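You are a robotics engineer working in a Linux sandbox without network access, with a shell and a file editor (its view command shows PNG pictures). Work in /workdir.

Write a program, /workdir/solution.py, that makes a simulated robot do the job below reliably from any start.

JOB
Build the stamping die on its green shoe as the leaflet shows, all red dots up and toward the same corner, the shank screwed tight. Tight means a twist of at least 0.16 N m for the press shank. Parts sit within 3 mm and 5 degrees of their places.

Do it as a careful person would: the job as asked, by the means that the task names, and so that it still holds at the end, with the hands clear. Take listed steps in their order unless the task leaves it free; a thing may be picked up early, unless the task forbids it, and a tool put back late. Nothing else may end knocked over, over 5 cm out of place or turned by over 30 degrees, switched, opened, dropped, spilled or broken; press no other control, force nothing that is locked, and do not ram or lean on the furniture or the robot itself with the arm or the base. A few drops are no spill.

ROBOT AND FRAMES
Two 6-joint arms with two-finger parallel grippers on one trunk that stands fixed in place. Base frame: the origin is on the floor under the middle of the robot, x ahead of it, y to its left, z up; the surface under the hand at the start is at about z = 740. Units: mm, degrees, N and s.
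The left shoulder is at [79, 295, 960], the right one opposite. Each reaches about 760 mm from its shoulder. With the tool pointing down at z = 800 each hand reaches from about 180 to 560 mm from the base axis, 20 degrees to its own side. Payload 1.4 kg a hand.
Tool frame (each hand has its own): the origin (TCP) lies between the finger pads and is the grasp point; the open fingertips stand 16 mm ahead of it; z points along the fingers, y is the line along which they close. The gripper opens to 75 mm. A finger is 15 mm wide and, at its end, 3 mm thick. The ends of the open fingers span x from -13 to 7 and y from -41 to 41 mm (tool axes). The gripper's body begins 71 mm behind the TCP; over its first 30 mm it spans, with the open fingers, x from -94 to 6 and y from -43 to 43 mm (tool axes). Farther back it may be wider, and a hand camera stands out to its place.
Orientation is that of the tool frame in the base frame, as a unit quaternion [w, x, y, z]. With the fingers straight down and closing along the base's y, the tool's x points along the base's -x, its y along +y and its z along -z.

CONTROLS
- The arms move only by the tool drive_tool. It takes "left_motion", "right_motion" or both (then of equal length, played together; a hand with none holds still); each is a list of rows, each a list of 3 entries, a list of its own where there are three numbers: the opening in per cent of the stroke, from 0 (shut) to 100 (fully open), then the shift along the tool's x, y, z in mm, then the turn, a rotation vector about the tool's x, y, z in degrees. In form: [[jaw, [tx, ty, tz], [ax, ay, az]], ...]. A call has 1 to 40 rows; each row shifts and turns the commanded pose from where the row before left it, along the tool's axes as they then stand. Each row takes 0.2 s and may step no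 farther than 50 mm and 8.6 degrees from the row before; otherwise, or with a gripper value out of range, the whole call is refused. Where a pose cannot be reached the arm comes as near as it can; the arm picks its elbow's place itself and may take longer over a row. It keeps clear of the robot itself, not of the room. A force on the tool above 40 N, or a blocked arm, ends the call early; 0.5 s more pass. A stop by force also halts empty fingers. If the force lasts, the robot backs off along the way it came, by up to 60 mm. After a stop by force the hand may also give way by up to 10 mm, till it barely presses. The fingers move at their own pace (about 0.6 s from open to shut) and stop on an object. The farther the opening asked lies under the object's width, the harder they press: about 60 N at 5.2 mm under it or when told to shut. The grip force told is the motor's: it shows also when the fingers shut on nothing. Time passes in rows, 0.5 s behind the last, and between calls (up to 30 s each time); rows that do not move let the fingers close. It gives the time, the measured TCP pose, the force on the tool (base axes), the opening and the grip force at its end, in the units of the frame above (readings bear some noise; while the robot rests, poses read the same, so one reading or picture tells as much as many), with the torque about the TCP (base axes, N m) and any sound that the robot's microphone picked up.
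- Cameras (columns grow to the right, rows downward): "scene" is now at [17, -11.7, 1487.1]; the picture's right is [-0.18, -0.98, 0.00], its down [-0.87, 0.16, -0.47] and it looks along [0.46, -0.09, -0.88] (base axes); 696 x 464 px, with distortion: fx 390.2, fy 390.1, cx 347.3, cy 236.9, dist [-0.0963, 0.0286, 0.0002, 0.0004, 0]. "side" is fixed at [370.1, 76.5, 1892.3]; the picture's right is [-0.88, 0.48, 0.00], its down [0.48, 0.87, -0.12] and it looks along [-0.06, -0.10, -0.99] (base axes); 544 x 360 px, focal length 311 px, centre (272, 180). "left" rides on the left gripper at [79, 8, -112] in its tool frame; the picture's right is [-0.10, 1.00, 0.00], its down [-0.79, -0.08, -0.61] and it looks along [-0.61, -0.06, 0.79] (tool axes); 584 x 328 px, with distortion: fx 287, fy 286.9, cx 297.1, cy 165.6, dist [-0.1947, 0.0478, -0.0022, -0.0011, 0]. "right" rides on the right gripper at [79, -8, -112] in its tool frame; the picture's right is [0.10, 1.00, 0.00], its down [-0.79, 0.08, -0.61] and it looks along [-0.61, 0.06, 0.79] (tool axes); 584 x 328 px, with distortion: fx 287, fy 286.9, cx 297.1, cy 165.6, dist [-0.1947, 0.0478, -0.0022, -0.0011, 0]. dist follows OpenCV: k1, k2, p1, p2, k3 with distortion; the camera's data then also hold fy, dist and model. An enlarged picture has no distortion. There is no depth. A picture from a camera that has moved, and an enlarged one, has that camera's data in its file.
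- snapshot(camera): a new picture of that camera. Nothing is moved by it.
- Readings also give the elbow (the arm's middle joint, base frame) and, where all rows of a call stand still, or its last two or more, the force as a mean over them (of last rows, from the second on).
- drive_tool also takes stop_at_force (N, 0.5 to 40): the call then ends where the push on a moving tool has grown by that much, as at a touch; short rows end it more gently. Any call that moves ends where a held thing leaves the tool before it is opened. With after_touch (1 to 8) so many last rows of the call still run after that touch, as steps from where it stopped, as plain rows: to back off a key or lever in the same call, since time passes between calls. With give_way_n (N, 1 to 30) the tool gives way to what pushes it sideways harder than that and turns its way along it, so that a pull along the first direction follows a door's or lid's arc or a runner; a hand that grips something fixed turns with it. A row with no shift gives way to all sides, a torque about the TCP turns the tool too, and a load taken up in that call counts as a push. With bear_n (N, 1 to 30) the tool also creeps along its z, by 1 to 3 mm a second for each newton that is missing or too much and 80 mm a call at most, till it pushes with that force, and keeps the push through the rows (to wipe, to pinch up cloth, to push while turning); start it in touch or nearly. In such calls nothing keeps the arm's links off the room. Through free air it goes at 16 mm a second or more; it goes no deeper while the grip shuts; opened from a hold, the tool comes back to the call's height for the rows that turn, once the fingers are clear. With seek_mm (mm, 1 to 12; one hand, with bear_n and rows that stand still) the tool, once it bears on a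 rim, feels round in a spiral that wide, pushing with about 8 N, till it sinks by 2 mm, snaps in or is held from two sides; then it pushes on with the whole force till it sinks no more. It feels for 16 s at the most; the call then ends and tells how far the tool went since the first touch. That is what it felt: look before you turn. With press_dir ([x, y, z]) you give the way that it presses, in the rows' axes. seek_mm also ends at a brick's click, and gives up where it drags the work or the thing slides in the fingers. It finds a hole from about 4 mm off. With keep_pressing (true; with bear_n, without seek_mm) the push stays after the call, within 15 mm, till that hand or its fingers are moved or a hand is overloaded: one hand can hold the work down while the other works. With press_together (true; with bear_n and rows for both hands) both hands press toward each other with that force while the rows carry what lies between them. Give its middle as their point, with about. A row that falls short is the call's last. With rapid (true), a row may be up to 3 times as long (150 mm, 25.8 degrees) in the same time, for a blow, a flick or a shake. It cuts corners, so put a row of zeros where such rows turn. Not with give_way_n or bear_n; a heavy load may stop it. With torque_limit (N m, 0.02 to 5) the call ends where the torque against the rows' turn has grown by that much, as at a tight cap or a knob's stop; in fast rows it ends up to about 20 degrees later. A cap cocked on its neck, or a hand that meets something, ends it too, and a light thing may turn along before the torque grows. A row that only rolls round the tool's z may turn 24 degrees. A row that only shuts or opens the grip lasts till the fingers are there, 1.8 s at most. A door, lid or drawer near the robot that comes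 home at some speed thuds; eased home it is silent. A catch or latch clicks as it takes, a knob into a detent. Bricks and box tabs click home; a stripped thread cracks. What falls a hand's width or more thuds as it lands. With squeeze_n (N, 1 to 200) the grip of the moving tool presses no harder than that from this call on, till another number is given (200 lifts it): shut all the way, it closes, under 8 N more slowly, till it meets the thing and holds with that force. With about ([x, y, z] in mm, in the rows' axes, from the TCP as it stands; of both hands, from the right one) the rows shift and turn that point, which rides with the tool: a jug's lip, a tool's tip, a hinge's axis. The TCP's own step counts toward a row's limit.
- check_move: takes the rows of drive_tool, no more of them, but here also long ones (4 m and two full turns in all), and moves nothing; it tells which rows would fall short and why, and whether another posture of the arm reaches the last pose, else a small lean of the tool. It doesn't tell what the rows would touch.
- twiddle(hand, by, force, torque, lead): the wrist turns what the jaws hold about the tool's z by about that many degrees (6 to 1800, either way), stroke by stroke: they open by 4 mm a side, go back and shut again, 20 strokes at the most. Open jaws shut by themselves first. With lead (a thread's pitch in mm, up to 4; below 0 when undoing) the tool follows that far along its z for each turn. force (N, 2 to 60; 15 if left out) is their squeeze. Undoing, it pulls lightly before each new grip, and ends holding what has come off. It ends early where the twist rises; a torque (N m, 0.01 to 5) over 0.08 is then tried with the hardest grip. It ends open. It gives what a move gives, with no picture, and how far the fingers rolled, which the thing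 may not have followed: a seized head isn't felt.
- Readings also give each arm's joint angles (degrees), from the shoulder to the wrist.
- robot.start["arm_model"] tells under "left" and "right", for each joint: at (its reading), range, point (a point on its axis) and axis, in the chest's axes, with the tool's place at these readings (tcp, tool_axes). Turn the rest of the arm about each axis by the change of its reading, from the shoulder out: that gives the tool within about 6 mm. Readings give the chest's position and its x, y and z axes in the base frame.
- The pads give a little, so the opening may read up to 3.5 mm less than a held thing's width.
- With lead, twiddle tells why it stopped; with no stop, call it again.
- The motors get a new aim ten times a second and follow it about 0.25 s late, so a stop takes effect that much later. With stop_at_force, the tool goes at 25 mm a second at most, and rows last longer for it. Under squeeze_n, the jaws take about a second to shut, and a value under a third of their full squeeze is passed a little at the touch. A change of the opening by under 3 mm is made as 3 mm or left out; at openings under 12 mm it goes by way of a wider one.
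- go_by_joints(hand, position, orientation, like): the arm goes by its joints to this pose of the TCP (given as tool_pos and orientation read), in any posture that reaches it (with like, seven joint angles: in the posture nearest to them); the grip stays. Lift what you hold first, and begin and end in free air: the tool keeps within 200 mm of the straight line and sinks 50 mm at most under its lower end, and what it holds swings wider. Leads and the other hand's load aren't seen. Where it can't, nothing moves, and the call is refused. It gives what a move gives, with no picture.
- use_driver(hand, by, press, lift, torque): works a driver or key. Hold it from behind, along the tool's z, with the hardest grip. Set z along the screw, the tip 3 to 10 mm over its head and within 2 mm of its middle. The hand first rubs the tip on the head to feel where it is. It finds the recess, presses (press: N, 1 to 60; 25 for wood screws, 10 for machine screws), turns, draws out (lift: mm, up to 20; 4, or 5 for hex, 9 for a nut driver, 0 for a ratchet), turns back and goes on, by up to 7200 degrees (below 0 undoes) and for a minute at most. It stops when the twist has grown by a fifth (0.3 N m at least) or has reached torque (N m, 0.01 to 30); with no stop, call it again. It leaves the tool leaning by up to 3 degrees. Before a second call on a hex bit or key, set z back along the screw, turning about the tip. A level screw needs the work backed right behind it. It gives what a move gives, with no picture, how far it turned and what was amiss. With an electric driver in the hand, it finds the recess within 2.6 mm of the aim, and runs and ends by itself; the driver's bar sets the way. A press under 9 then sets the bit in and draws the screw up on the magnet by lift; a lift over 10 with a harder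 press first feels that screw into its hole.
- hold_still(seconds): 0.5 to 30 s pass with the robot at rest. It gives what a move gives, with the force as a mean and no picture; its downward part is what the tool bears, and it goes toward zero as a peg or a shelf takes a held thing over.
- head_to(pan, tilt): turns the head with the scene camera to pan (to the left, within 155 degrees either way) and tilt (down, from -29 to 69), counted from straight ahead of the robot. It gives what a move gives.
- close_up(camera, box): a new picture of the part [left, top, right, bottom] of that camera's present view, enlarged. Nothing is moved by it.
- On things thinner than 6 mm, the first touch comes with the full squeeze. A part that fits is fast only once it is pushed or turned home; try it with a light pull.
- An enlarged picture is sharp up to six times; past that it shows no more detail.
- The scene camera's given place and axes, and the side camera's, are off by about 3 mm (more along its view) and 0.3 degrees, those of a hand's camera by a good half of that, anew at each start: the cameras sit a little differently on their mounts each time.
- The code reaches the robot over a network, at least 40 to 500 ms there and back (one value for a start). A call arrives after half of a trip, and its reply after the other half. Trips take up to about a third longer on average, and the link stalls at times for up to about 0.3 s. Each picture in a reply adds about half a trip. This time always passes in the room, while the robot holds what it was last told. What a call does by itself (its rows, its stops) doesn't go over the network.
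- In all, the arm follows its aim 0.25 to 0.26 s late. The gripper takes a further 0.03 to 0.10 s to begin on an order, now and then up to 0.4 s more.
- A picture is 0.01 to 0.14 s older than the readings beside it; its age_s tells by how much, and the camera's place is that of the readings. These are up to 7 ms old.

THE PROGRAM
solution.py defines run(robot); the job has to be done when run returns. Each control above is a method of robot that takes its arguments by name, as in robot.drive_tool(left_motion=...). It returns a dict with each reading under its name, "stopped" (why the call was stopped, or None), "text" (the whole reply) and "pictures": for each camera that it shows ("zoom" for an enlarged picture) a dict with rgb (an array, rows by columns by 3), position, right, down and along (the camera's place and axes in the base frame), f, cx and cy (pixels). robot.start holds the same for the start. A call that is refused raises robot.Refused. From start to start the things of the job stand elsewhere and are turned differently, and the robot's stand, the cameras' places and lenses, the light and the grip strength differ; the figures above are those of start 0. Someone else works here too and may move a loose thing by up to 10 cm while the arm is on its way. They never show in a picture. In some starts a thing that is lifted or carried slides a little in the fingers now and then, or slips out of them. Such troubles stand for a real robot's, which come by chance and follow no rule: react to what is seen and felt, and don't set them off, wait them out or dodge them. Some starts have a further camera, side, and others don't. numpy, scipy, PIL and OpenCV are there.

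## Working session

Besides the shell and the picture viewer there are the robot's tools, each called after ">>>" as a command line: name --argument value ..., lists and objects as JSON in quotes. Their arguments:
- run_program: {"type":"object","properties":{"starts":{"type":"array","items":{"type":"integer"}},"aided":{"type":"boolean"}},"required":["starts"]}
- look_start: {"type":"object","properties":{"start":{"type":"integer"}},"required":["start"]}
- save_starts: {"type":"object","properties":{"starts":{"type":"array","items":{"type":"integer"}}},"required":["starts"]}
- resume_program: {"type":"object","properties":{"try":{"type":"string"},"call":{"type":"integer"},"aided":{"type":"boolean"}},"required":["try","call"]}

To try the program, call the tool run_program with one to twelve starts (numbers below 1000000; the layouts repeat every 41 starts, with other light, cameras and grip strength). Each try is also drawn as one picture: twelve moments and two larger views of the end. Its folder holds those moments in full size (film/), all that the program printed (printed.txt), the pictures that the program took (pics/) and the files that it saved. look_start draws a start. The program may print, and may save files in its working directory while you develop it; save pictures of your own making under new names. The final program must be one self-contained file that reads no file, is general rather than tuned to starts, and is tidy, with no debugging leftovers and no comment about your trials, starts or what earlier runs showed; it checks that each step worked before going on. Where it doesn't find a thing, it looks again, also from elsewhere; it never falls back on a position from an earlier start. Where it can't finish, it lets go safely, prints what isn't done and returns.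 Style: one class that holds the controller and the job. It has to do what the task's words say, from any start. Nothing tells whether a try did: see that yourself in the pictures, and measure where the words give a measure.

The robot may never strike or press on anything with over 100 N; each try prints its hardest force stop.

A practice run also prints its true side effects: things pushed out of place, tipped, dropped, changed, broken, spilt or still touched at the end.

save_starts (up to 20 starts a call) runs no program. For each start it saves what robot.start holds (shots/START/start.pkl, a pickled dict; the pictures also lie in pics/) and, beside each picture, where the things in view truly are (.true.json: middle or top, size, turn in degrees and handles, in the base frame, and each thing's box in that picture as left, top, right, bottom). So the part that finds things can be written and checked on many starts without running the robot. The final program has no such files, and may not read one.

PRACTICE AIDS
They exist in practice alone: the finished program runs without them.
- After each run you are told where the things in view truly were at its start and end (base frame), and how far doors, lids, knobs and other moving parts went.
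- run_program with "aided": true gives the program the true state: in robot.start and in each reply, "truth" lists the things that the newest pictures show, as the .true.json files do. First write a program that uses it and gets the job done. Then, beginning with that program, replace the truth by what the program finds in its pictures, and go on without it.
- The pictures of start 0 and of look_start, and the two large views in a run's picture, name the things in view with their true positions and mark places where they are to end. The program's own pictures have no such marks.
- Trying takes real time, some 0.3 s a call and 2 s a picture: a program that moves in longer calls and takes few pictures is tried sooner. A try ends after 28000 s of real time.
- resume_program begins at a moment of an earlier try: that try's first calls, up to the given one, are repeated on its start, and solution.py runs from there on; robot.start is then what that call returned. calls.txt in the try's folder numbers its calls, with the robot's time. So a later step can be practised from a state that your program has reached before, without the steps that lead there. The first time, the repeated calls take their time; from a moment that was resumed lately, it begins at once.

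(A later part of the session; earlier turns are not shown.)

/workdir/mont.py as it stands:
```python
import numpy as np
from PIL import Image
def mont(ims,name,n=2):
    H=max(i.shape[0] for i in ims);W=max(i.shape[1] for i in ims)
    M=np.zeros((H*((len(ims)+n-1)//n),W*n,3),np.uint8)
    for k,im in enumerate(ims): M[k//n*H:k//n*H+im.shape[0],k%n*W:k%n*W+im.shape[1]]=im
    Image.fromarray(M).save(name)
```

View /workdir/v/a.png

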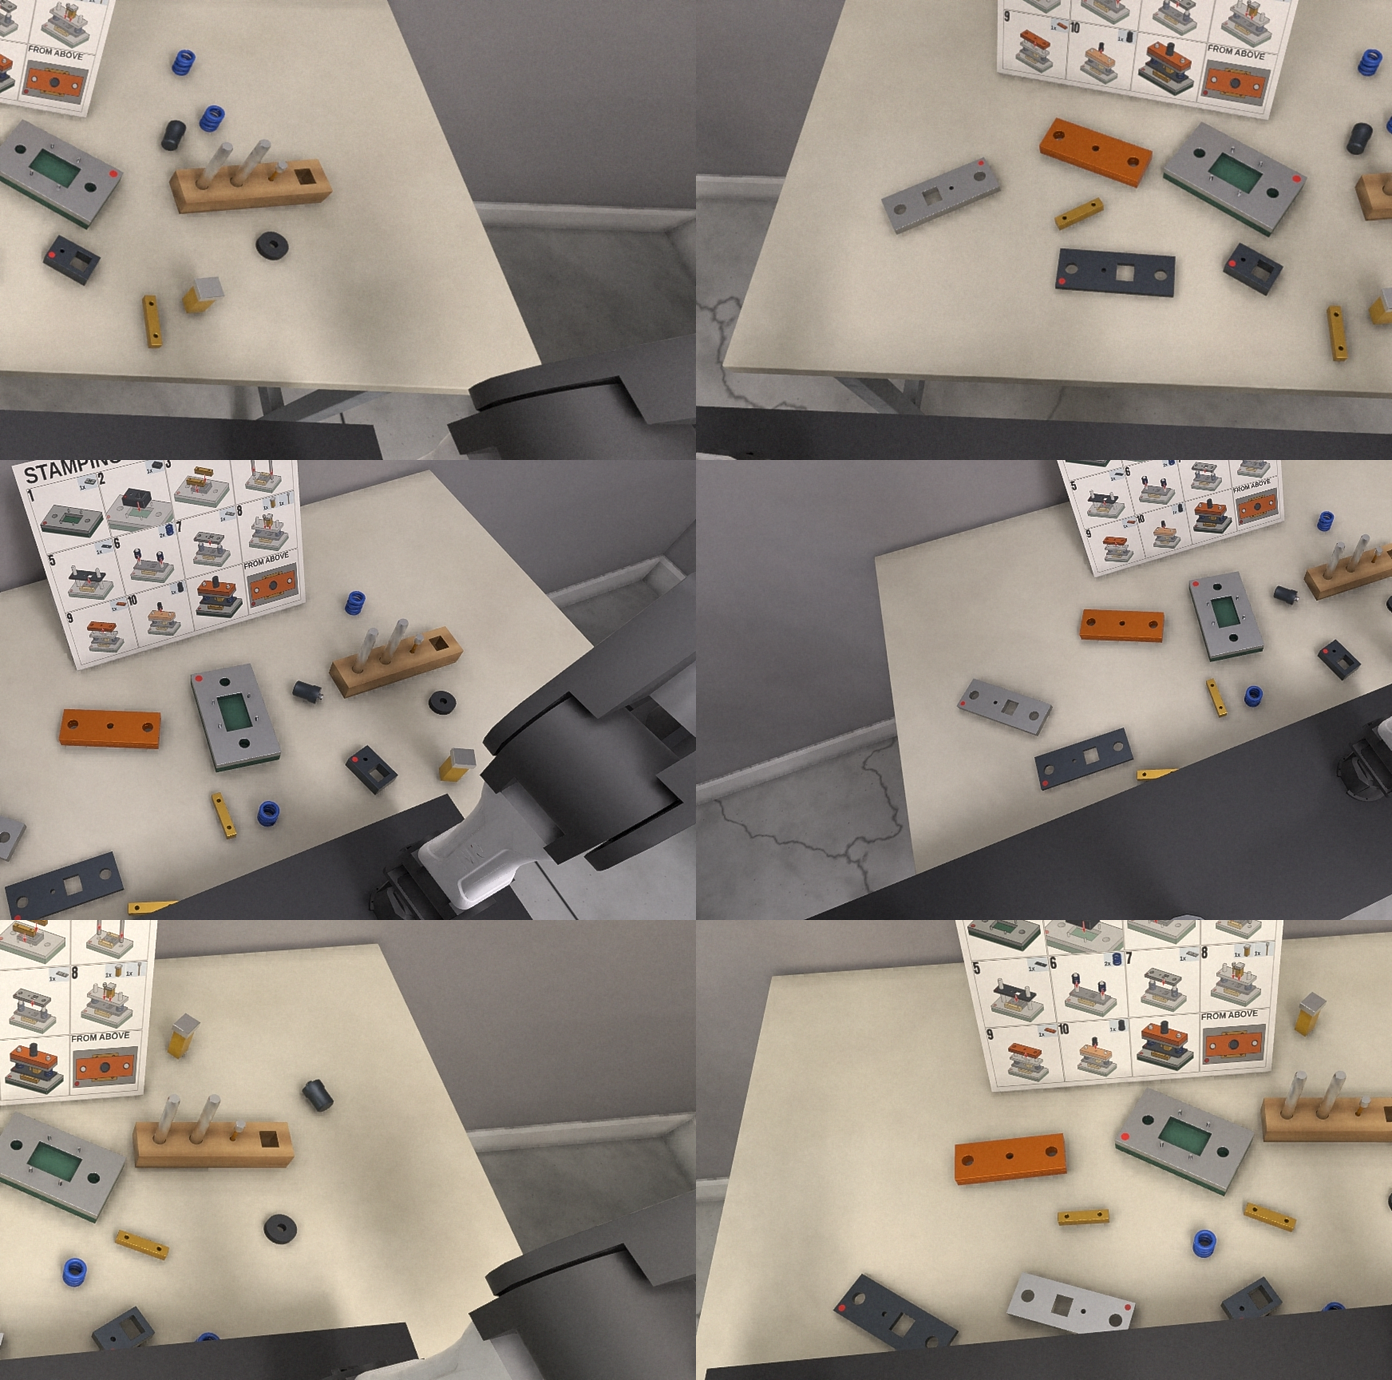

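```bash
cd /workdir && ls && cat build.py && cat src/a_geometry.py src/b_shapes.py
```

```text
__pycache__
build.py
c1.py
c2.py
c3.py
c4.py
cal.pkl
dev.py
kin.py
m1.py
m2.py
m3.py
meas.py
mont.py
off.py
pics
runs
shots
sol.py
solution.py
src
start0
tools_list.py
v
vis.py
import glob
src=''.join(open(f).read() for f in sorted(glob.glob('/workdir/src/*.py')))
open('/workdir/sol.py','w').write(src)
print(len(src.splitlines()),'lines')
"""Builds the stamping die on its shoe.

The head camera finds the parts.  Each is then picked up and set in its seat under the hand's own
camera, which measures the held part and the die in one picture by fitting their edges.
Units: mm, N, s; angles in radians unless a name or a call says degrees.  Poses are 4x4 matrices.
"""
import itertools

import cv2
import numpy as np
from scipy.spatial import ConvexHull
from scipy.spatial.transform import Rotation

DEG = np.pi / 180
TABLE = 740.0
X, Y, Z = np.eye(3)


# ---------------------------------------------------------------------------------- poses

def rot(vector):
    return cv2.Rodrigues(np.asarray(vector, float))[0]


def rotvec(R):
    return Rotation.from_matrix(R).as_rotvec()


def pose(p=(0, 0, 0), R=np.eye(3)):
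    T = np.eye(4)
    T[:3, :3], T[:3, 3] = R, p
    return T


def turn(axis, angle, about=(0, 0, 0)):
    R = rot(np.multiply(axis, angle))
    return pose(about - R @ about, R)


def inv(T):
    return np.linalg.inv(T)


def apply(T, points):
    return np.asarray(points) @ np.swapaxes(T[..., :3, :3], -1, -2) + (T[:3, 3] if T.ndim == 2 else T[:, None, :3, 3])


def offset(A, B):
    """The shift and the turn that lead from pose A to pose B, in their parent's axes."""
    return np.r_[B[:3, 3] - A[:3, 3], rotvec(B[:3, :3] @ A[:3, :3].T)]


def moved(T, step):
    return pose(T[:3, 3] + step[:3], rot(step[3:]) @ T[:3, :3])


def norm(v):
    return float(np.linalg.norm(v))


def spread(shift, degrees):
    """The covariance of a pose, from its standard deviations along and about the three axes."""
    return np.diag(np.r_[np.broadcast_to(shift, 3), np.broadcast_to(degrees, 3) * DEG] ** 2 + 1e-10)


# --------------------------------------------------------------------------------- shapes

def rect(length, width, x=0, y=0):
    return 4, x, y, length / 2, width / 2


def disc(diameter, x=0, y=0):
    return 16, x, y, diameter / 2, diameter / 2


class Shape:
    """A body as the cameras and the planner know it: edge samples, convex solids, coloured spots."""

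    def __init__(self, spacing=2.0):
        self.spacing = spacing
        self.edges = np.zeros((0, 7))       # point, tangent, radius of the tube whose outline is seen
        self.solids = []                    # half-spaces of a solid and of the holes through it
        self.boxes = []                     # middle, half sizes, whether it is round
        self.spots = []                     # point on the surface, its colour

    def line(self, a, b, radii=(0, 0)):
        a, b = np.array(a, float), np.array(b, float)
        n = max(2, round(norm(b - a) / self.spacing))
        s = (np.arange(n)[:, None] + 0.5) / n
        rows = np.c_[a + s * (b - a), np.tile((b - a) / norm(b - a), (n, 1)), radii[0] + s * (radii[1] - radii[0])]
        self.edges = np.vstack([self.edges, rows])
        return self

    def outline(self, figure, z, tube=0):
        sides, x, y, a, b = figure
        if sides == 4:
            corners = [(x - a, y - b, z), (x + a, y - b, z), (x + a, y + b, z), (x - a, y + b, z)]
            for i in range(4):
                self.line(corners[i - 1], corners[i])
        else:
            n = 16 if a < 5 else 28 if a < 10 else 40
            c, s = np.cos(np.arange(n) * 2 * np.pi / n), np.sin(np.arange(n) * 2 * np.pi / n)
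            self.edges = np.vstack([self.edges, np.c_[x + a * c, y + a * s, z + 0 * c, -s, c, 0 * c, tube + 0 * c]])
        return self

    @staticmethod
    def half_spaces(figure, z0, z1, grow, slope=0):
        sides, x, y, a, b = figure
        k = np.arange(sides)
        c, s = np.cos(k * 2 * np.pi / sides), np.sin(k * 2 * np.pi / sides)
        reach = np.where(k % 2, b, a) * (np.cos(np.pi / sides) if sides > 4 and grow < 0 else 1) + grow
        walls = np.c_[c, s, slope + 0 * c, reach + c * x + s * y + slope * z0]
        return np.vstack([walls, [0, 0, 1, z1 + grow], [0, 0, -1, grow - z0]])

    def solid(self, figure, z0, z1, holes=(), slope=0):
        sides, x, y, a, b = figure
        self.solids.append((self.half_spaces(figure, z0, z1, -0.15, slope),
                            [self.half_spaces(hole, z0, z1, 0.15) for hole in holes]))
        self.boxes.append((np.array([x, y, (z0 + z1) / 2]), np.array([a, b, (z1 - z0) / 2]), sides > 4))
        return self

    def prism(self, figure, z0, z1, holes=(), top=None, rims=(True, True)):
        """An upright box or cylinder with holes through it; with `top`, a cone that ends in this diameter."""
        sides, x, y, a, _ = figure
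        upper = figure if top is None else disc(top, x, y)
        for rim, z, shown in zip((figure, upper), (z0, z1), rims):
            if shown:
                self.outline(rim, z)
        for hole in holes:
            self.outline(hole, z0).outline(hole, z1)
        for n, cx, cy, dx, dy in (figure, *holes):
            if n == 4:
                for i, j in itertools.product((-1, 1), repeat=2):
                    self.line((cx + i * dx, cy + j * dy, z0), (cx + i * dx, cy + j * dy, z1))
        if sides > 4:
            for side in (-1, 1):
                self.line((x, y, z0), (x, y, z1), (side * a, side * upper[3]))
        return self.solid(figure, z0, z1, holes, (a - upper[3]) / (z1 - z0))

    def hull(self, points):
        planes = np.unique(ConvexHull(points).equations.round(5), axis=0)
        self.solids.append((planes * [1, 1, 1, -1], []))
        return self

    def paint(self, colour, xs, ys, zs):
        self.spots += [(np.array(p, float), colour) for p in itertools.product(xs, ys, zs)]
        return self

    def dot(self, diameter, x, y, z):
        return self.outline(disc(diameter, x, y), z).paint("red", (x - 1, x + 1), (y - 1, y + 1), (z,))

    def contour(self, eye):
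        """The points and tangents of the edges, with the outlines of round faces as seen from `eye`."""
        points, tangents, radii = self.edges[:, :3], self.edges[:, 3:6], self.edges[:, 6:]
        side = np.cross(tangents, eye - points)
        distance = np.linalg.norm(side, axis=1, keepdims=True) + 1e-9
        side /= distance
        k = np.minimum(np.abs(radii) / distance, 1)
        return points + radii * side * np.sqrt(1 - k * k) + np.abs(radii) * k * np.cross(side, tangents), tangents

    def hides(self, eye, points):
        """Which of the points this body hides from `eye`."""
        def span(planes, index):
            rate = (eye - points[index]) @ planes[:, :3].T
            t = (planes[:, 3] - points[index] @ planes[:, :3].T) / np.where(np.abs(rate) < 1e-9, 1e-9, rate)
            return np.where(rate <= -1e-9, t, 0).max(1), np.where(rate > -1e-9, t, 1).min(1)

        hidden = np.zeros(len(points), bool)
        for planes, holes in self.solids:
            index = np.flatnonzero(~hidden)
            enter, leave = span(planes, index)
            keep = enter < leave
            for hole in holes:
                index, enter, leave = index[keep], enter[keep], leave[keep]
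                a, b = span(hole, index)
                keep = (a > enter + 1e-9) | (b < leave - 1e-9)
            hidden[index[keep]] = True
        return hidden

    def distance(self, points):
        """The signed distance of points from the body, its holes taken as filled."""
        nearest = np.full(points.shape[:-1], np.inf)
        for middle, half, is_round in self.boxes:
            d = np.abs(points - middle)
            if is_round:
                d = np.stack([np.hypot(d[..., 0], d[..., 1]) - half[0], d[..., 2] - half[2]], -1)
            else:
                d = d - half
            nearest = np.minimum(nearest, np.linalg.norm(np.maximum(d, 0), axis=-1) + np.minimum(d.max(-1), 0))
        return nearest

    def bounds(self):
        return (np.min([m - h for m, h, _ in self.boxes], 0), np.max([m + h for m, h, _ in self.boxes], 0))


PILLAR_HOLES = [disc(16.6, -58), disc(16.6, 58)]
PUNCH_HOLES = [disc(6.5, -16), rect(22.2, 25.2, 12)]


def shoe_shape():
    shape = Shape(3).prism(rect(170, 100), 14, 24, [rect(65.6, 41.6), disc(17, -58), disc(17, 58)])
    shape.prism(rect(170, 100), 0, 14, rims=(True, False)).dot(12, -74, -39.5, 24)
    for x, y in itertools.product((-22, 22), (-29, 29)):
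        shape.prism(disc(5, x, y), 24, 30.5, rims=(False, False))
        shape.prism(disc(5, x, y), 30.5, 33, top=2.6, rims=(False, True))
    return shape.paint("green", (-20, 0, 20), (-8, 8), (14,)).paint("grey", (-45, 0, 45, 75), (-42, 42), (24,))


def plate_shape(height, colour, holes):
    shape = Shape(3).prism(rect(152, 56), 0, height, PILLAR_HOLES + holes)
    return shape.paint(colour, (-50, -30, -10, 10, 30, 50), (-20, 20), (0, height))


def spring_shape():
    shape = Shape().solid(disc(27), 1, 31, [disc(19.5)])
    for side in (-1, 1):
        shape.outline(disc(23.2), 29.4, side * 2.6).outline(disc(23.2), 2.6, side * 2.6)
        shape.line((0, 0, 6), (0, 0, 26), (side * 14, side * 14))
    for angle in np.arange(8) * 45 * DEG:
        shape.paint("blue", (11.6 * np.cos(angle),), (11.6 * np.sin(angle),), (0, 32))
    return shape


def leaflet_shape():
    shape = Shape(12).prism(rect(297, 420), -3, 0, rims=(False, True))
    return shape


SHAPES = {
    "shoe": shoe_shape(),
    "insert": Shape().prism(rect(64, 40), 0, 20, PUNCH_HOLES).dot(8, -25, -13.2, 20)
                     .paint("dark", (-8, -3, 28), (-16, 16), (0, 20)).paint("dark", (-26,), (4, 14), (0, 20)),
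    "guide": Shape().prism(rect(68, 14), 0, 14, [disc(6.5, -22), disc(6.5, 22)])
                    .paint("gold", (-30, -13, 0, 13, 30), (-3, 3), (0, 14))
                    .paint("gold", (-25, -8, 8, 25), (-7, 7), (7,)),
    "pillar": Shape().prism(disc(13), 0, 4.7, top=16, rims=(True, False))
                     .prism(disc(16), 4.7, 107.3, rims=(False, False))
                     .prism(disc(16), 107.3, 112, top=13, rims=(False, True)),
    "stripper": plate_shape(8, "dark", PUNCH_HOLES).dot(8, -68, -20, 8),
    "spring": spring_shape(),
    "punch plate": plate_shape(12, "grey", PUNCH_HOLES).dot(8, -68, -20, 12),
    "round punch": Shape(1.5).prism(disc(5.5), 0, 49, rims=(True, False))
                             .prism(disc(13), 49, 58, rims=(True, False))
                             .prism(disc(13), 58, 59, top=11.6, rims=(False, True)),
    "square punch": Shape().prism(rect(21, 24), 0, 49, rims=(True, False))
                           .prism(rect(27, 30), 49, 58.3, rims=(True, False))
                           .prism(rect(26.2, 29.2), 58.3, 59, rims=(False, True))
                           .paint("gold", (-10.5, 10.5), (-6, 6), (10, 22, 34))
                           .paint("gold", (-5, 5), (-12, 12), (10, 22, 34)),
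    "top plate": plate_shape(18, "orange", [disc(10)]),
    "shank": Shape(1.5).prism(disc(7.6), 0, 2, top=9.8, rims=(True, False))
                       .prism(disc(9.8), 2, 7, rims=(False, False))
                       .prism(disc(28), 7, 19).prism(disc(24), 19, 45, rims=(False, False))
                       .prism(disc(24), 45, 47, top=20, rims=(True, True))
                       .paint("dark", (-8.5, 8.5), (-8.5, 8.5), (24, 32, 40))
                       .paint("dark", (-10, 10), (-10, 10), (13,)),
    "rest": Shape().prism(disc(40), 0, 10, [disc(11.8)]).paint("dark", (-10, 10), (-10, 0, 10), (10,)),
    "block": Shape(4).prism(rect(210, 56), 0, 30, [disc(18, -75), disc(18, -25), disc(7.8, 25), rect(23.7, 26.6, 75)])
                     .paint("wood", (-95, -50, 0, 50, 97), (-20, 20), (30,)),
    "leaflet": leaflet_shape(),
}
```

```bash
cd /workdir && cat src/c_sight.py src/d_arm.py && cat dev.py off.py
```

```text
# ---------------------------------------------------------------------------------- sight

class Frame:
    """A pose within a parent frame (the base frame if None), the covariance of it, and the body there."""

    def __init__(self, T, parent=None, cov=None, shape=None):
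        self.T, self.parent, self.cov, self.shape = T, parent, cov, shape

    def world(self):
        return self.T if self.parent is None else self.parent.world() @ self.T

    def rides_on(self, other):
        return self is other or (self.parent is not None and self.parent.rides_on(other))

    def jacobian(self, points):
        """How base-frame points that ride on this frame move with its shift and turn: n x 3 x 6."""
        R = np.eye(3) if self.parent is None else self.parent.world()[:3, :3]
        arms = points - self.world()[:3, 3]
        swing = np.cross(R.T[None], arms[:, None]).transpose(0, 2, 1)
        return np.concatenate([np.broadcast_to(R, swing.shape), swing], 2)


class View:
    """An enlarged picture, which has no distortion, and the frame of its camera."""

    def __init__(self, picture, camera, blockers):
        self.camera, self.blockers = camera, blockers
        self.f, self.centre = picture["f"], np.array([picture["cx"], picture["cy"]])
        self.rgb = picture["rgb"]
        self.size = np.array(self.rgb.shape[1::-1])
        self.image = cv2.GaussianBlur(self.rgb.astype(np.float32), (0, 0), 0.9)
        self.edge_maps = {}

    def project(self, points):
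        local = apply(inv(self.camera.world()), points)
        return self.f * local[:, :2] / np.maximum(local[:, 2:], 1e-3) + self.centre, local

    def visible(self, points, bodies):
        pixels, local = self.project(points)
        index = np.flatnonzero((local[:, 2] > 5) & (pixels > 3).all(1) & (pixels < self.size - 4).all(1))
        eye = self.camera.world()[:3, 3]
        for body in dict.fromkeys([*self.blockers, *bodies]):
            T = inv(body.world())
            index = index[~body.shape.hides(apply(T, eye), apply(T, points[index]))]
        return index

    def contour(self, body):
        T = body.world()
        points, tangents = body.shape.contour(apply(inv(T), self.camera.world()[:3, 3]))
        return apply(T, points), tangents @ T[:3, :3].T

    def visible_edges(self, bodies):
        """For each body, the indices of its edge samples that are in sight."""
        points = [self.contour(body)[0] for body in bodies]
        index = self.visible(np.vstack(points), bodies)
        ends = np.cumsum([0] + [len(p) for p in points])
        return {body: index[(index >= a) & (index < b)] - a for body, a, b in zip(bodies, ends, ends[1:])}

    def samples(self, seen, free):
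        """Pixels and normals of edge samples, and how the pixels move with the free frames."""
        R = self.camera.world()[:3, :3]
        out = []
        for body, index in seen.items():
            points, tangents = (a[index] for a in self.contour(body))
            pixels, local = self.project(points)
            normals = np.cross(local, tangents @ R)[:, :2]
            normals /= np.linalg.norm(normals, axis=1, keepdims=True) + 1e-9
            flow = (R.T[None, :2] - (local[:, :2] / local[:, 2:])[..., None] * R.T[2]) * (self.f / local[:, 2])[:, None, None]
            J = np.zeros((len(index), 2, 6 * len(free)))
            for k, frame in enumerate(free):
                sign = body.rides_on(frame) - self.camera.rides_on(frame)
                if sign:
                    J[..., 6 * k:6 * k + 6] = sign * flow @ frame.jacobian(points)
            out.append((pixels, normals, J))
        return [np.concatenate(column) for column in zip(*out)]

    def edges_near(self, pixels, normals, width, count=4):
        """The offsets and strengths of the strongest edges across each sample."""
        steps = np.arange(-width - 2, width + 3)
        profile = 0
        for aside in (-1.5, 0, 1.5):
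            at = (pixels + aside * normals[:, ::-1] * [-1, 1])[:, None] + steps[:, None] * normals[:, None]
            profile = profile + cv2.remap(self.image, at.astype(np.float32), None, cv2.INTER_LINEAR,
                                          borderMode=cv2.BORDER_REPLICATE) / 3
        slope = np.linalg.norm(profile[:, 2:] - profile[:, :-2], axis=2) / 2
        a, b, c = slope[:, :-2], slope[:, 1:-1], slope[:, 2:]
        strengths = np.where((b >= a) & (b > c), b, 0)
        offsets = steps[2:-2] + np.clip(0.5 * (a - c) / np.minimum(a - 2 * b + c, -1e-6), -1, 1)
        best = np.argsort(-strengths, axis=1)[:, :count]
        strengths = np.take_along_axis(strengths, best, 1)
        return np.take_along_axis(offsets, best, 1), strengths ** 2 / (strengths ** 2 + 3.0 ** 2)

    def edge_map(self, step):
        """For eight directions, how near each pixel of a picture reduced by `step` lies to such an edge."""
        if 1 not in self.edge_maps:
            gx, gy = (cv2.Sobel(self.image, -1, *d) / 8 for d in ((1, 0), (0, 1)))
            xx, yy, xy = (gx * gx).sum(2), (gy * gy).sum(2), (gx * gy).sum(2)
            power = np.hypot(xx - yy, 2 * xy)
            angle = np.arctan2(2 * xy, xx - yy)
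            strength = power / (power + 3.5 ** 2)
            self.edge_maps[1] = [strength * np.clip(np.cos(angle - k * np.pi / 4), 0, 1) ** 3 for k in range(8)]
        key = ("reduced", step)
        if key not in self.edge_maps:
            maps = [cv2.dilate(m, np.ones((step | 1, step | 1)))[::step, ::step] for m in self.edge_maps[1]]
            self.edge_maps[key] = np.pad([cv2.GaussianBlur(m, (0, 0), 0.8) for m in maps], ((0, 0), (1, 1), (1, 1)))
        return self.edge_maps[key]

    def support(self, seen):
        """The share of the edge samples that lie on an edge of the picture."""
        if sum(map(len, seen.values())) < 8:
            return 0.0
        pixels, normals, _ = self.samples(seen, [])
        offsets, weights = self.edges_near(pixels, normals, 3)
        return float((weights * np.exp(-(offsets / 1.6) ** 2)).max(1).mean())

    def refine(self, seen, free, prior, widths):
        """Moves the free frames till the edges meet the picture's.  Returns what the picture tells of them."""
        stiffness = np.zeros((6 * len(free),) * 2)
        for k, frame in enumerate(free):
            stiffness[6 * k:6 * k + 6, 6 * k:6 * k + 6] = np.linalg.inv(frame.cov)
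        information = 0 * stiffness
        if sum(map(len, seen.values())) < 8:
            return information
        for width in widths:
            pixels, normals, J = self.samples(seen, free)
            J = np.einsum("ni,nij->nj", normals, J)
            offsets, weights = self.edges_near(pixels, normals, width)
            pull = stiffness @ np.concatenate([offset(frame.T, T) for frame, T in zip(free, prior)])
            step = np.zeros(len(pull))
            for sigma in np.geomspace(width / 2.2, max(0.7, width / 5), 4):
                likely = weights * np.exp(-0.5 * ((offsets - (J @ step)[:, None]) / sigma) ** 2)
                likely /= (likely.sum(1, keepdims=True) + 0.15) * (1.5 * sigma) ** 2
                information = (J * likely.sum(1)[:, None]).T @ J
                step = np.linalg.solve(information + stiffness, J.T @ (likely * offsets).sum(1) + pull)
            for k, frame in enumerate(free):
                frame.T = moved(frame.T, step[6 * k:6 * k + 6])
        return information

    def guesses(self, seen, frame, count, budget=40000):
        """Tries a grid of poses over the frame's spread; returns the best distinct ones and the grid's step."""
        pixels, normals, J = self.samples(seen, [frame])
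        keep = np.linspace(0, len(pixels) - 1, min(len(pixels), 130)).astype(int)
        root = np.linalg.cholesky(frame.cov)
        pixels, normals, J = pixels[keep], normals[keep], J[keep] @ root
        _, reach, modes = np.linalg.svd(np.einsum("ni,nij->nj", normals, J) / np.sqrt(len(keep)), full_matrices=False)
        step = 2
        while np.prod(2 * np.floor(2.8 * reach / step + 0.4) + 1) > 3 * budget:
            step += 1
        ticks = [np.arange(-n, n + 1) * step / max(r, 1e-6) for r, n in zip(reach, (2.8 * reach / step + 0.4).astype(int))]
        grid = np.stack(np.meshgrid(*ticks, indexing="ij"), -1).reshape(-1, 6)
        grid = grid[(grid ** 2).sum(1) < 3.3 ** 2]
        maps = self.edge_map(step)
        plane = np.round(np.arctan2(normals[:, 1], normals[:, 0]) / np.pi * 8).astype(np.int32) % 8
        motion, trials = (J @ modes.T / step).astype(np.float32), grid.astype(np.float32)
        column, row = (np.clip(trials @ motion[:, a].T + (pixels[:, a] / step + 1.5).astype(np.float32),
                               0, maps.shape[2 - a] - 1).astype(np.int32) for a in (0, 1))
        scores = maps.ravel()[(plane * maps.shape[1] + row) * maps.shape[2] + column].mean(1)
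        scores -= 0.004 * (grid ** 2).sum(1)
        found = []
        while len(found) < count and scores.max() > -1:
            best = np.argmax(scores)
            found.append((float(scores[best]), moved(frame.T, root @ modes.T @ grid[best])))
            scores[np.linalg.norm((grid - grid[best]) * reach, axis=1) < 2.1 * step] = -1
        return found, step

    def search(self, bodies, frame, count=5):
        """Finds the pose of one frame within its spread.  Returns how well the bodies' edges then fit."""
        prior = frame.T
        seen = self.visible_edges(bodies)
        if sum(map(len, seen.values())) < 12:
            return 0.0
        found, step = self.guesses(seen, frame, count)
        results = []
        for _, frame.T in found:
            self.refine(seen, [frame], [prior], (2 * step + 2, step + 2, 4))
            seen_now = self.visible_edges(bodies)
            self.refine(seen_now, [frame], [prior], (4, 3))
            away = offset(prior, frame.T)
            support = self.support(seen_now)
            results.append((support - 0.003 * away @ np.linalg.solve(frame.cov, away), support, frame.T))
        _, support, frame.T = max(results, key=lambda result: result[0])
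        return support


# ------------------------------------------------------------------------------------ arm

def turns(axis, angles):
    return Rotation.from_rotvec(np.multiply.outer(angles, axis)).as_matrix()


class Arm:
    """Kinematics of one arm.  Joint angles are counted about base z, three times y, z and x of the level arm."""

    UPPER, FORE, WRIST, SHOULDER = 264.0, np.array([245.0, 60.0]), 74.0, 20.0
    TCP = np.array([44.0, 0.0, 166.3])      # from the crossing of the last two axes, in tool axes
    TOOL = rot(Y * 90 * DEG)

    def __init__(self, name, start):
        model = start["arm_model"][name]
        self.name, self.side = name, 1 if name == "left" else -1
        self.base = np.add(start["chest position"], np.multiply(model["point"][0], [1, 1, 0]))
        sign = -self.side * np.array([1, -self.side, -self.side, -self.side, -1, 1])
        ranges = np.delete(model["range"], 2, axis=0) - np.array([0, 0, 90, 0, 90, 0])[:, None]
        self.limits = np.sort(sign[:, None] * ranges, axis=1) * DEG

    def joints_at(self, q):
        """Shoulder, elbow, wrist pitch joint and wrist crossing for n x 6 joint angles: n x 4 x 3."""
        pitch = np.cumsum(q[:, 1:4], axis=1)
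        c, s = np.cos(pitch).T, np.sin(pitch).T
        out = np.cumsum([self.SHOULDER + 0 * c[0], self.UPPER * s[0], self.FORE @ [c[1], s[1]], self.WRIST * c[2]], 0).T
        up = np.cumsum([0 * c[0], self.UPPER * c[0], self.FORE @ [-s[1], c[1]], -self.WRIST * s[2]], 0).T
        return self.base + np.stack([out * np.cos(q[:, :1]), out * np.sin(q[:, :1]), up], -1)

    def forward(self, q):
        many = np.atleast_2d(q)
        T = np.tile(np.eye(4), (len(many), 1, 1))
        T[:, :3, :3] = (turns(Z, many[:, 0]) @ turns(Y, many[:, 1:4].sum(1)) @ turns(Z, many[:, 4])
                        @ turns(X, many[:, 5]) @ self.TOOL)
        T[:, :3, 3] = self.joints_at(many)[:, 3] + T[:, :3, :3] @ self.TCP
        return T if np.ndim(q) == 2 else T[0]

    def inverse(self, T):
        """Joint angles for tool poses, and the room in degrees that is left to the nearest joint limit."""
        many = T.reshape(-1, 4, 4)
        wrist = many[:, :3, 3] - many[:, :3, :3] @ self.TCP - self.base
        swing = np.arctan2(wrist[:, 1], wrist[:, 0])
        M = turns(Z, -swing) @ many[:, :3, :3] @ self.TOOL.T
        pitch = np.arctan2(-M[:, 2, 0], M[:, 0, 0])
        out = np.hypot(wrist[:, 0], wrist[:, 1]) - self.SHOULDER - self.WRIST * np.cos(pitch)
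        up = wrist[:, 2] + self.WRIST * np.sin(pitch)
        span, fore = np.hypot(out, up), norm(self.FORE)
        cosine = (span ** 2 - self.UPPER ** 2 - fore ** 2) / (2 * self.UPPER * fore)
        bend = np.arccos(np.clip(cosine, -1, 1))
        shoulder = np.arctan2(out, up) - np.arctan2(fore * np.sin(bend), self.UPPER + fore * np.cos(bend))
        elbow = bend - np.arctan2(*self.FORE)
        q = np.c_[swing, shoulder, elbow, pitch - shoulder - elbow, np.arcsin(np.clip(M[:, 1, 0], -1, 1)),
                  np.arctan2(-M[:, 1, 2], M[:, 1, 1])]
        room = np.minimum(q - self.limits[:, 0], self.limits[:, 1] - q).min(1) / DEG
        room = np.minimum(room, (bend / DEG - 12) / 2 - 50 * np.maximum(cosine - 1, 0))
        return (q, room) if T.ndim == 3 else (q[0], room[0])

import numpy as np, pickle, cv2
from kin import *
def tool(r,h): return quat_pose(r[h+'_orientation'],r[h+'_tool_pos'])
def down(p,yaw=0,tilt=0,lean=0):
    R=rot([0,0,np.radians(yaw)])@np.diag([-1.,1,-1])@rot([0,-np.radians(tilt),0])@rot([np.radians(lean),0,0])
    return pose(R,p)
class Dev:
    def __init__(s,robot):
        s.robot=robot; s.r=robot.start; s.jaw={'left':100,'right':100}; s.log=[]
    def rows(s,h,A,B,step=25,ang=6):
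        rv=Rot.from_matrix(A[:3,:3].T@B[:3,:3]).as_rotvec(); d=B[:3,3]-A[:3,3]
        n=int(max(1,np.ceil(np.linalg.norm(d)/step),np.ceil(np.degrees(np.linalg.norm(rv))/ang)))
        out=[]
        for i in range(n):
            R=A[:3,:3]@rot(rv*i/n)
            out.append([s.jaw[h],(R.T@d/n).tolist(),np.degrees(rv/n).tolist()])
        return out
    def move(s,h,T,step=30,ang=7,**kw):
        rows=s.rows(h,tool(s.r,h),T,step,ang)
        for i in range(0,len(rows),40):
            s.r=s.robot.drive_tool(**{h+'_motion':rows[i:i+40]},**kw)
            if s.r['stopped']: print('stopped',s.r['stopped']); break
        return s.r
    def grip(s,h,jaw,**kw):
        s.jaw[h]=jaw; s.r=s.robot.drive_tool(**{h+'_motion':[[jaw,[0,0,0],[0,0,0]]]},**kw); return s.r
    def snap(s,cam,tag=''):
        p=s.robot.snapshot(camera=cam)['pictures'][cam]; s.keep(tag,cam,p); return p
    def zoom(s,cam,box,tag=''):
        p=s.robot.close_up(camera=cam,box=[int(round(b)) for b in box])['pictures']['zoom']; s.keep(tag,cam,p); return p
    def keep(s,tag,cam,p):
        s.log.append((tag,cam,p,{k:v for k,v in s.r.items() if k!='pictures'}))
    def save(s): pickle.dump(s.log,open('log.pkl','wb'))
def project(p,X):
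    X=np.atleast_2d(X)-p['position']; R=np.array([p['right'],p['down'],p['along']]); c=X@R.T
    x=c[:,:2]/c[:,2:]
    if 'dist' in p:
        k1,k2,p1,p2,k3=p['dist']; r2=(x**2).sum(1); a,b=x.T
        f=1+k1*r2+k2*r2**2
        x=np.c_[a*f+2*p1*a*b+p2*(r2+2*a*a),b*f+p1*(r2+2*b*b)+2*p2*a*b]
    return x*[p['f'],p.get('fy',p['f'])]+[p['cx'],p['cy']]
import os
os.environ['OMP_NUM_THREADS']='1';os.environ['OPENBLAS_NUM_THREADS']='1'
from sol import *
import pickle,time,dev
from mont import mont
np.set_printoptions(precision=2,suppress=True,linewidth=170)
KIND={'die shoe':'shoe','die insert':'insert','strip guide':'guide','guide pillar':'pillar','stripper plate':'stripper','die spring':'spring','punch plate':'punch plate','round punch':'round punch','square punch':'square punch','top plate':'top plate','press shank':'shank','shank rest':'rest','tool block':'block','leaflet':'leaflet'}
def true_pose(t):
    R=rot(Z*t['yaw']*DEG)
    if t['name']=='press shank' and t['tilt']>45: return pose(t['centre'],R@rot(X*-t['tilt']*DEG))@pose((0,0,-23.5))
    return pose([*t['centre'][:2],t['foot_top_z'][0]],R)
def cam_pose(p):
    U,_,V=np.linalg.svd(np.array([p['right'],p['down'],p['along']]).T); return pose(p['position'],U@V)
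def draw(view,bodies,scale=1.5):
    im=cv2.resize(view.rgb,None,fx=scale,fy=scale,interpolation=cv2.INTER_CUBIC)
    seen=view.visible_edges(bodies)
    if sum(map(len,seen.values())):
      for p in view.samples(seen,[])[0]: cv2.circle(im,tuple(np.round((p*scale+(scale-1)/2)*16).astype(int)),14,(0,255,0),-1,cv2.LINE_AA,4)
    return im
def fingers(gap):
    s=Shape()
    for side in(-1,1):
        for pts in ([(7,-1,17),(-6,-1,17),(7,4,17),(-6,4,17),(7,-1,-12),(-28,-1,-12),(7,9,-12),(-28,9,-12)],[(7,-1,-12),(-28,-1,-12),(7,9,-12),(-28,9,-12),(7,-1,-63),(-63,-1,-63),(7,26,-55),(7,26,-63),(-63,26,-63)]):
            s.hull([(x,side*(gap/2+y),z) for x,y,z in pts])
    s.hull(list(itertools.product((-94,8),(-65,65),(-62,-100))))
    return s
```

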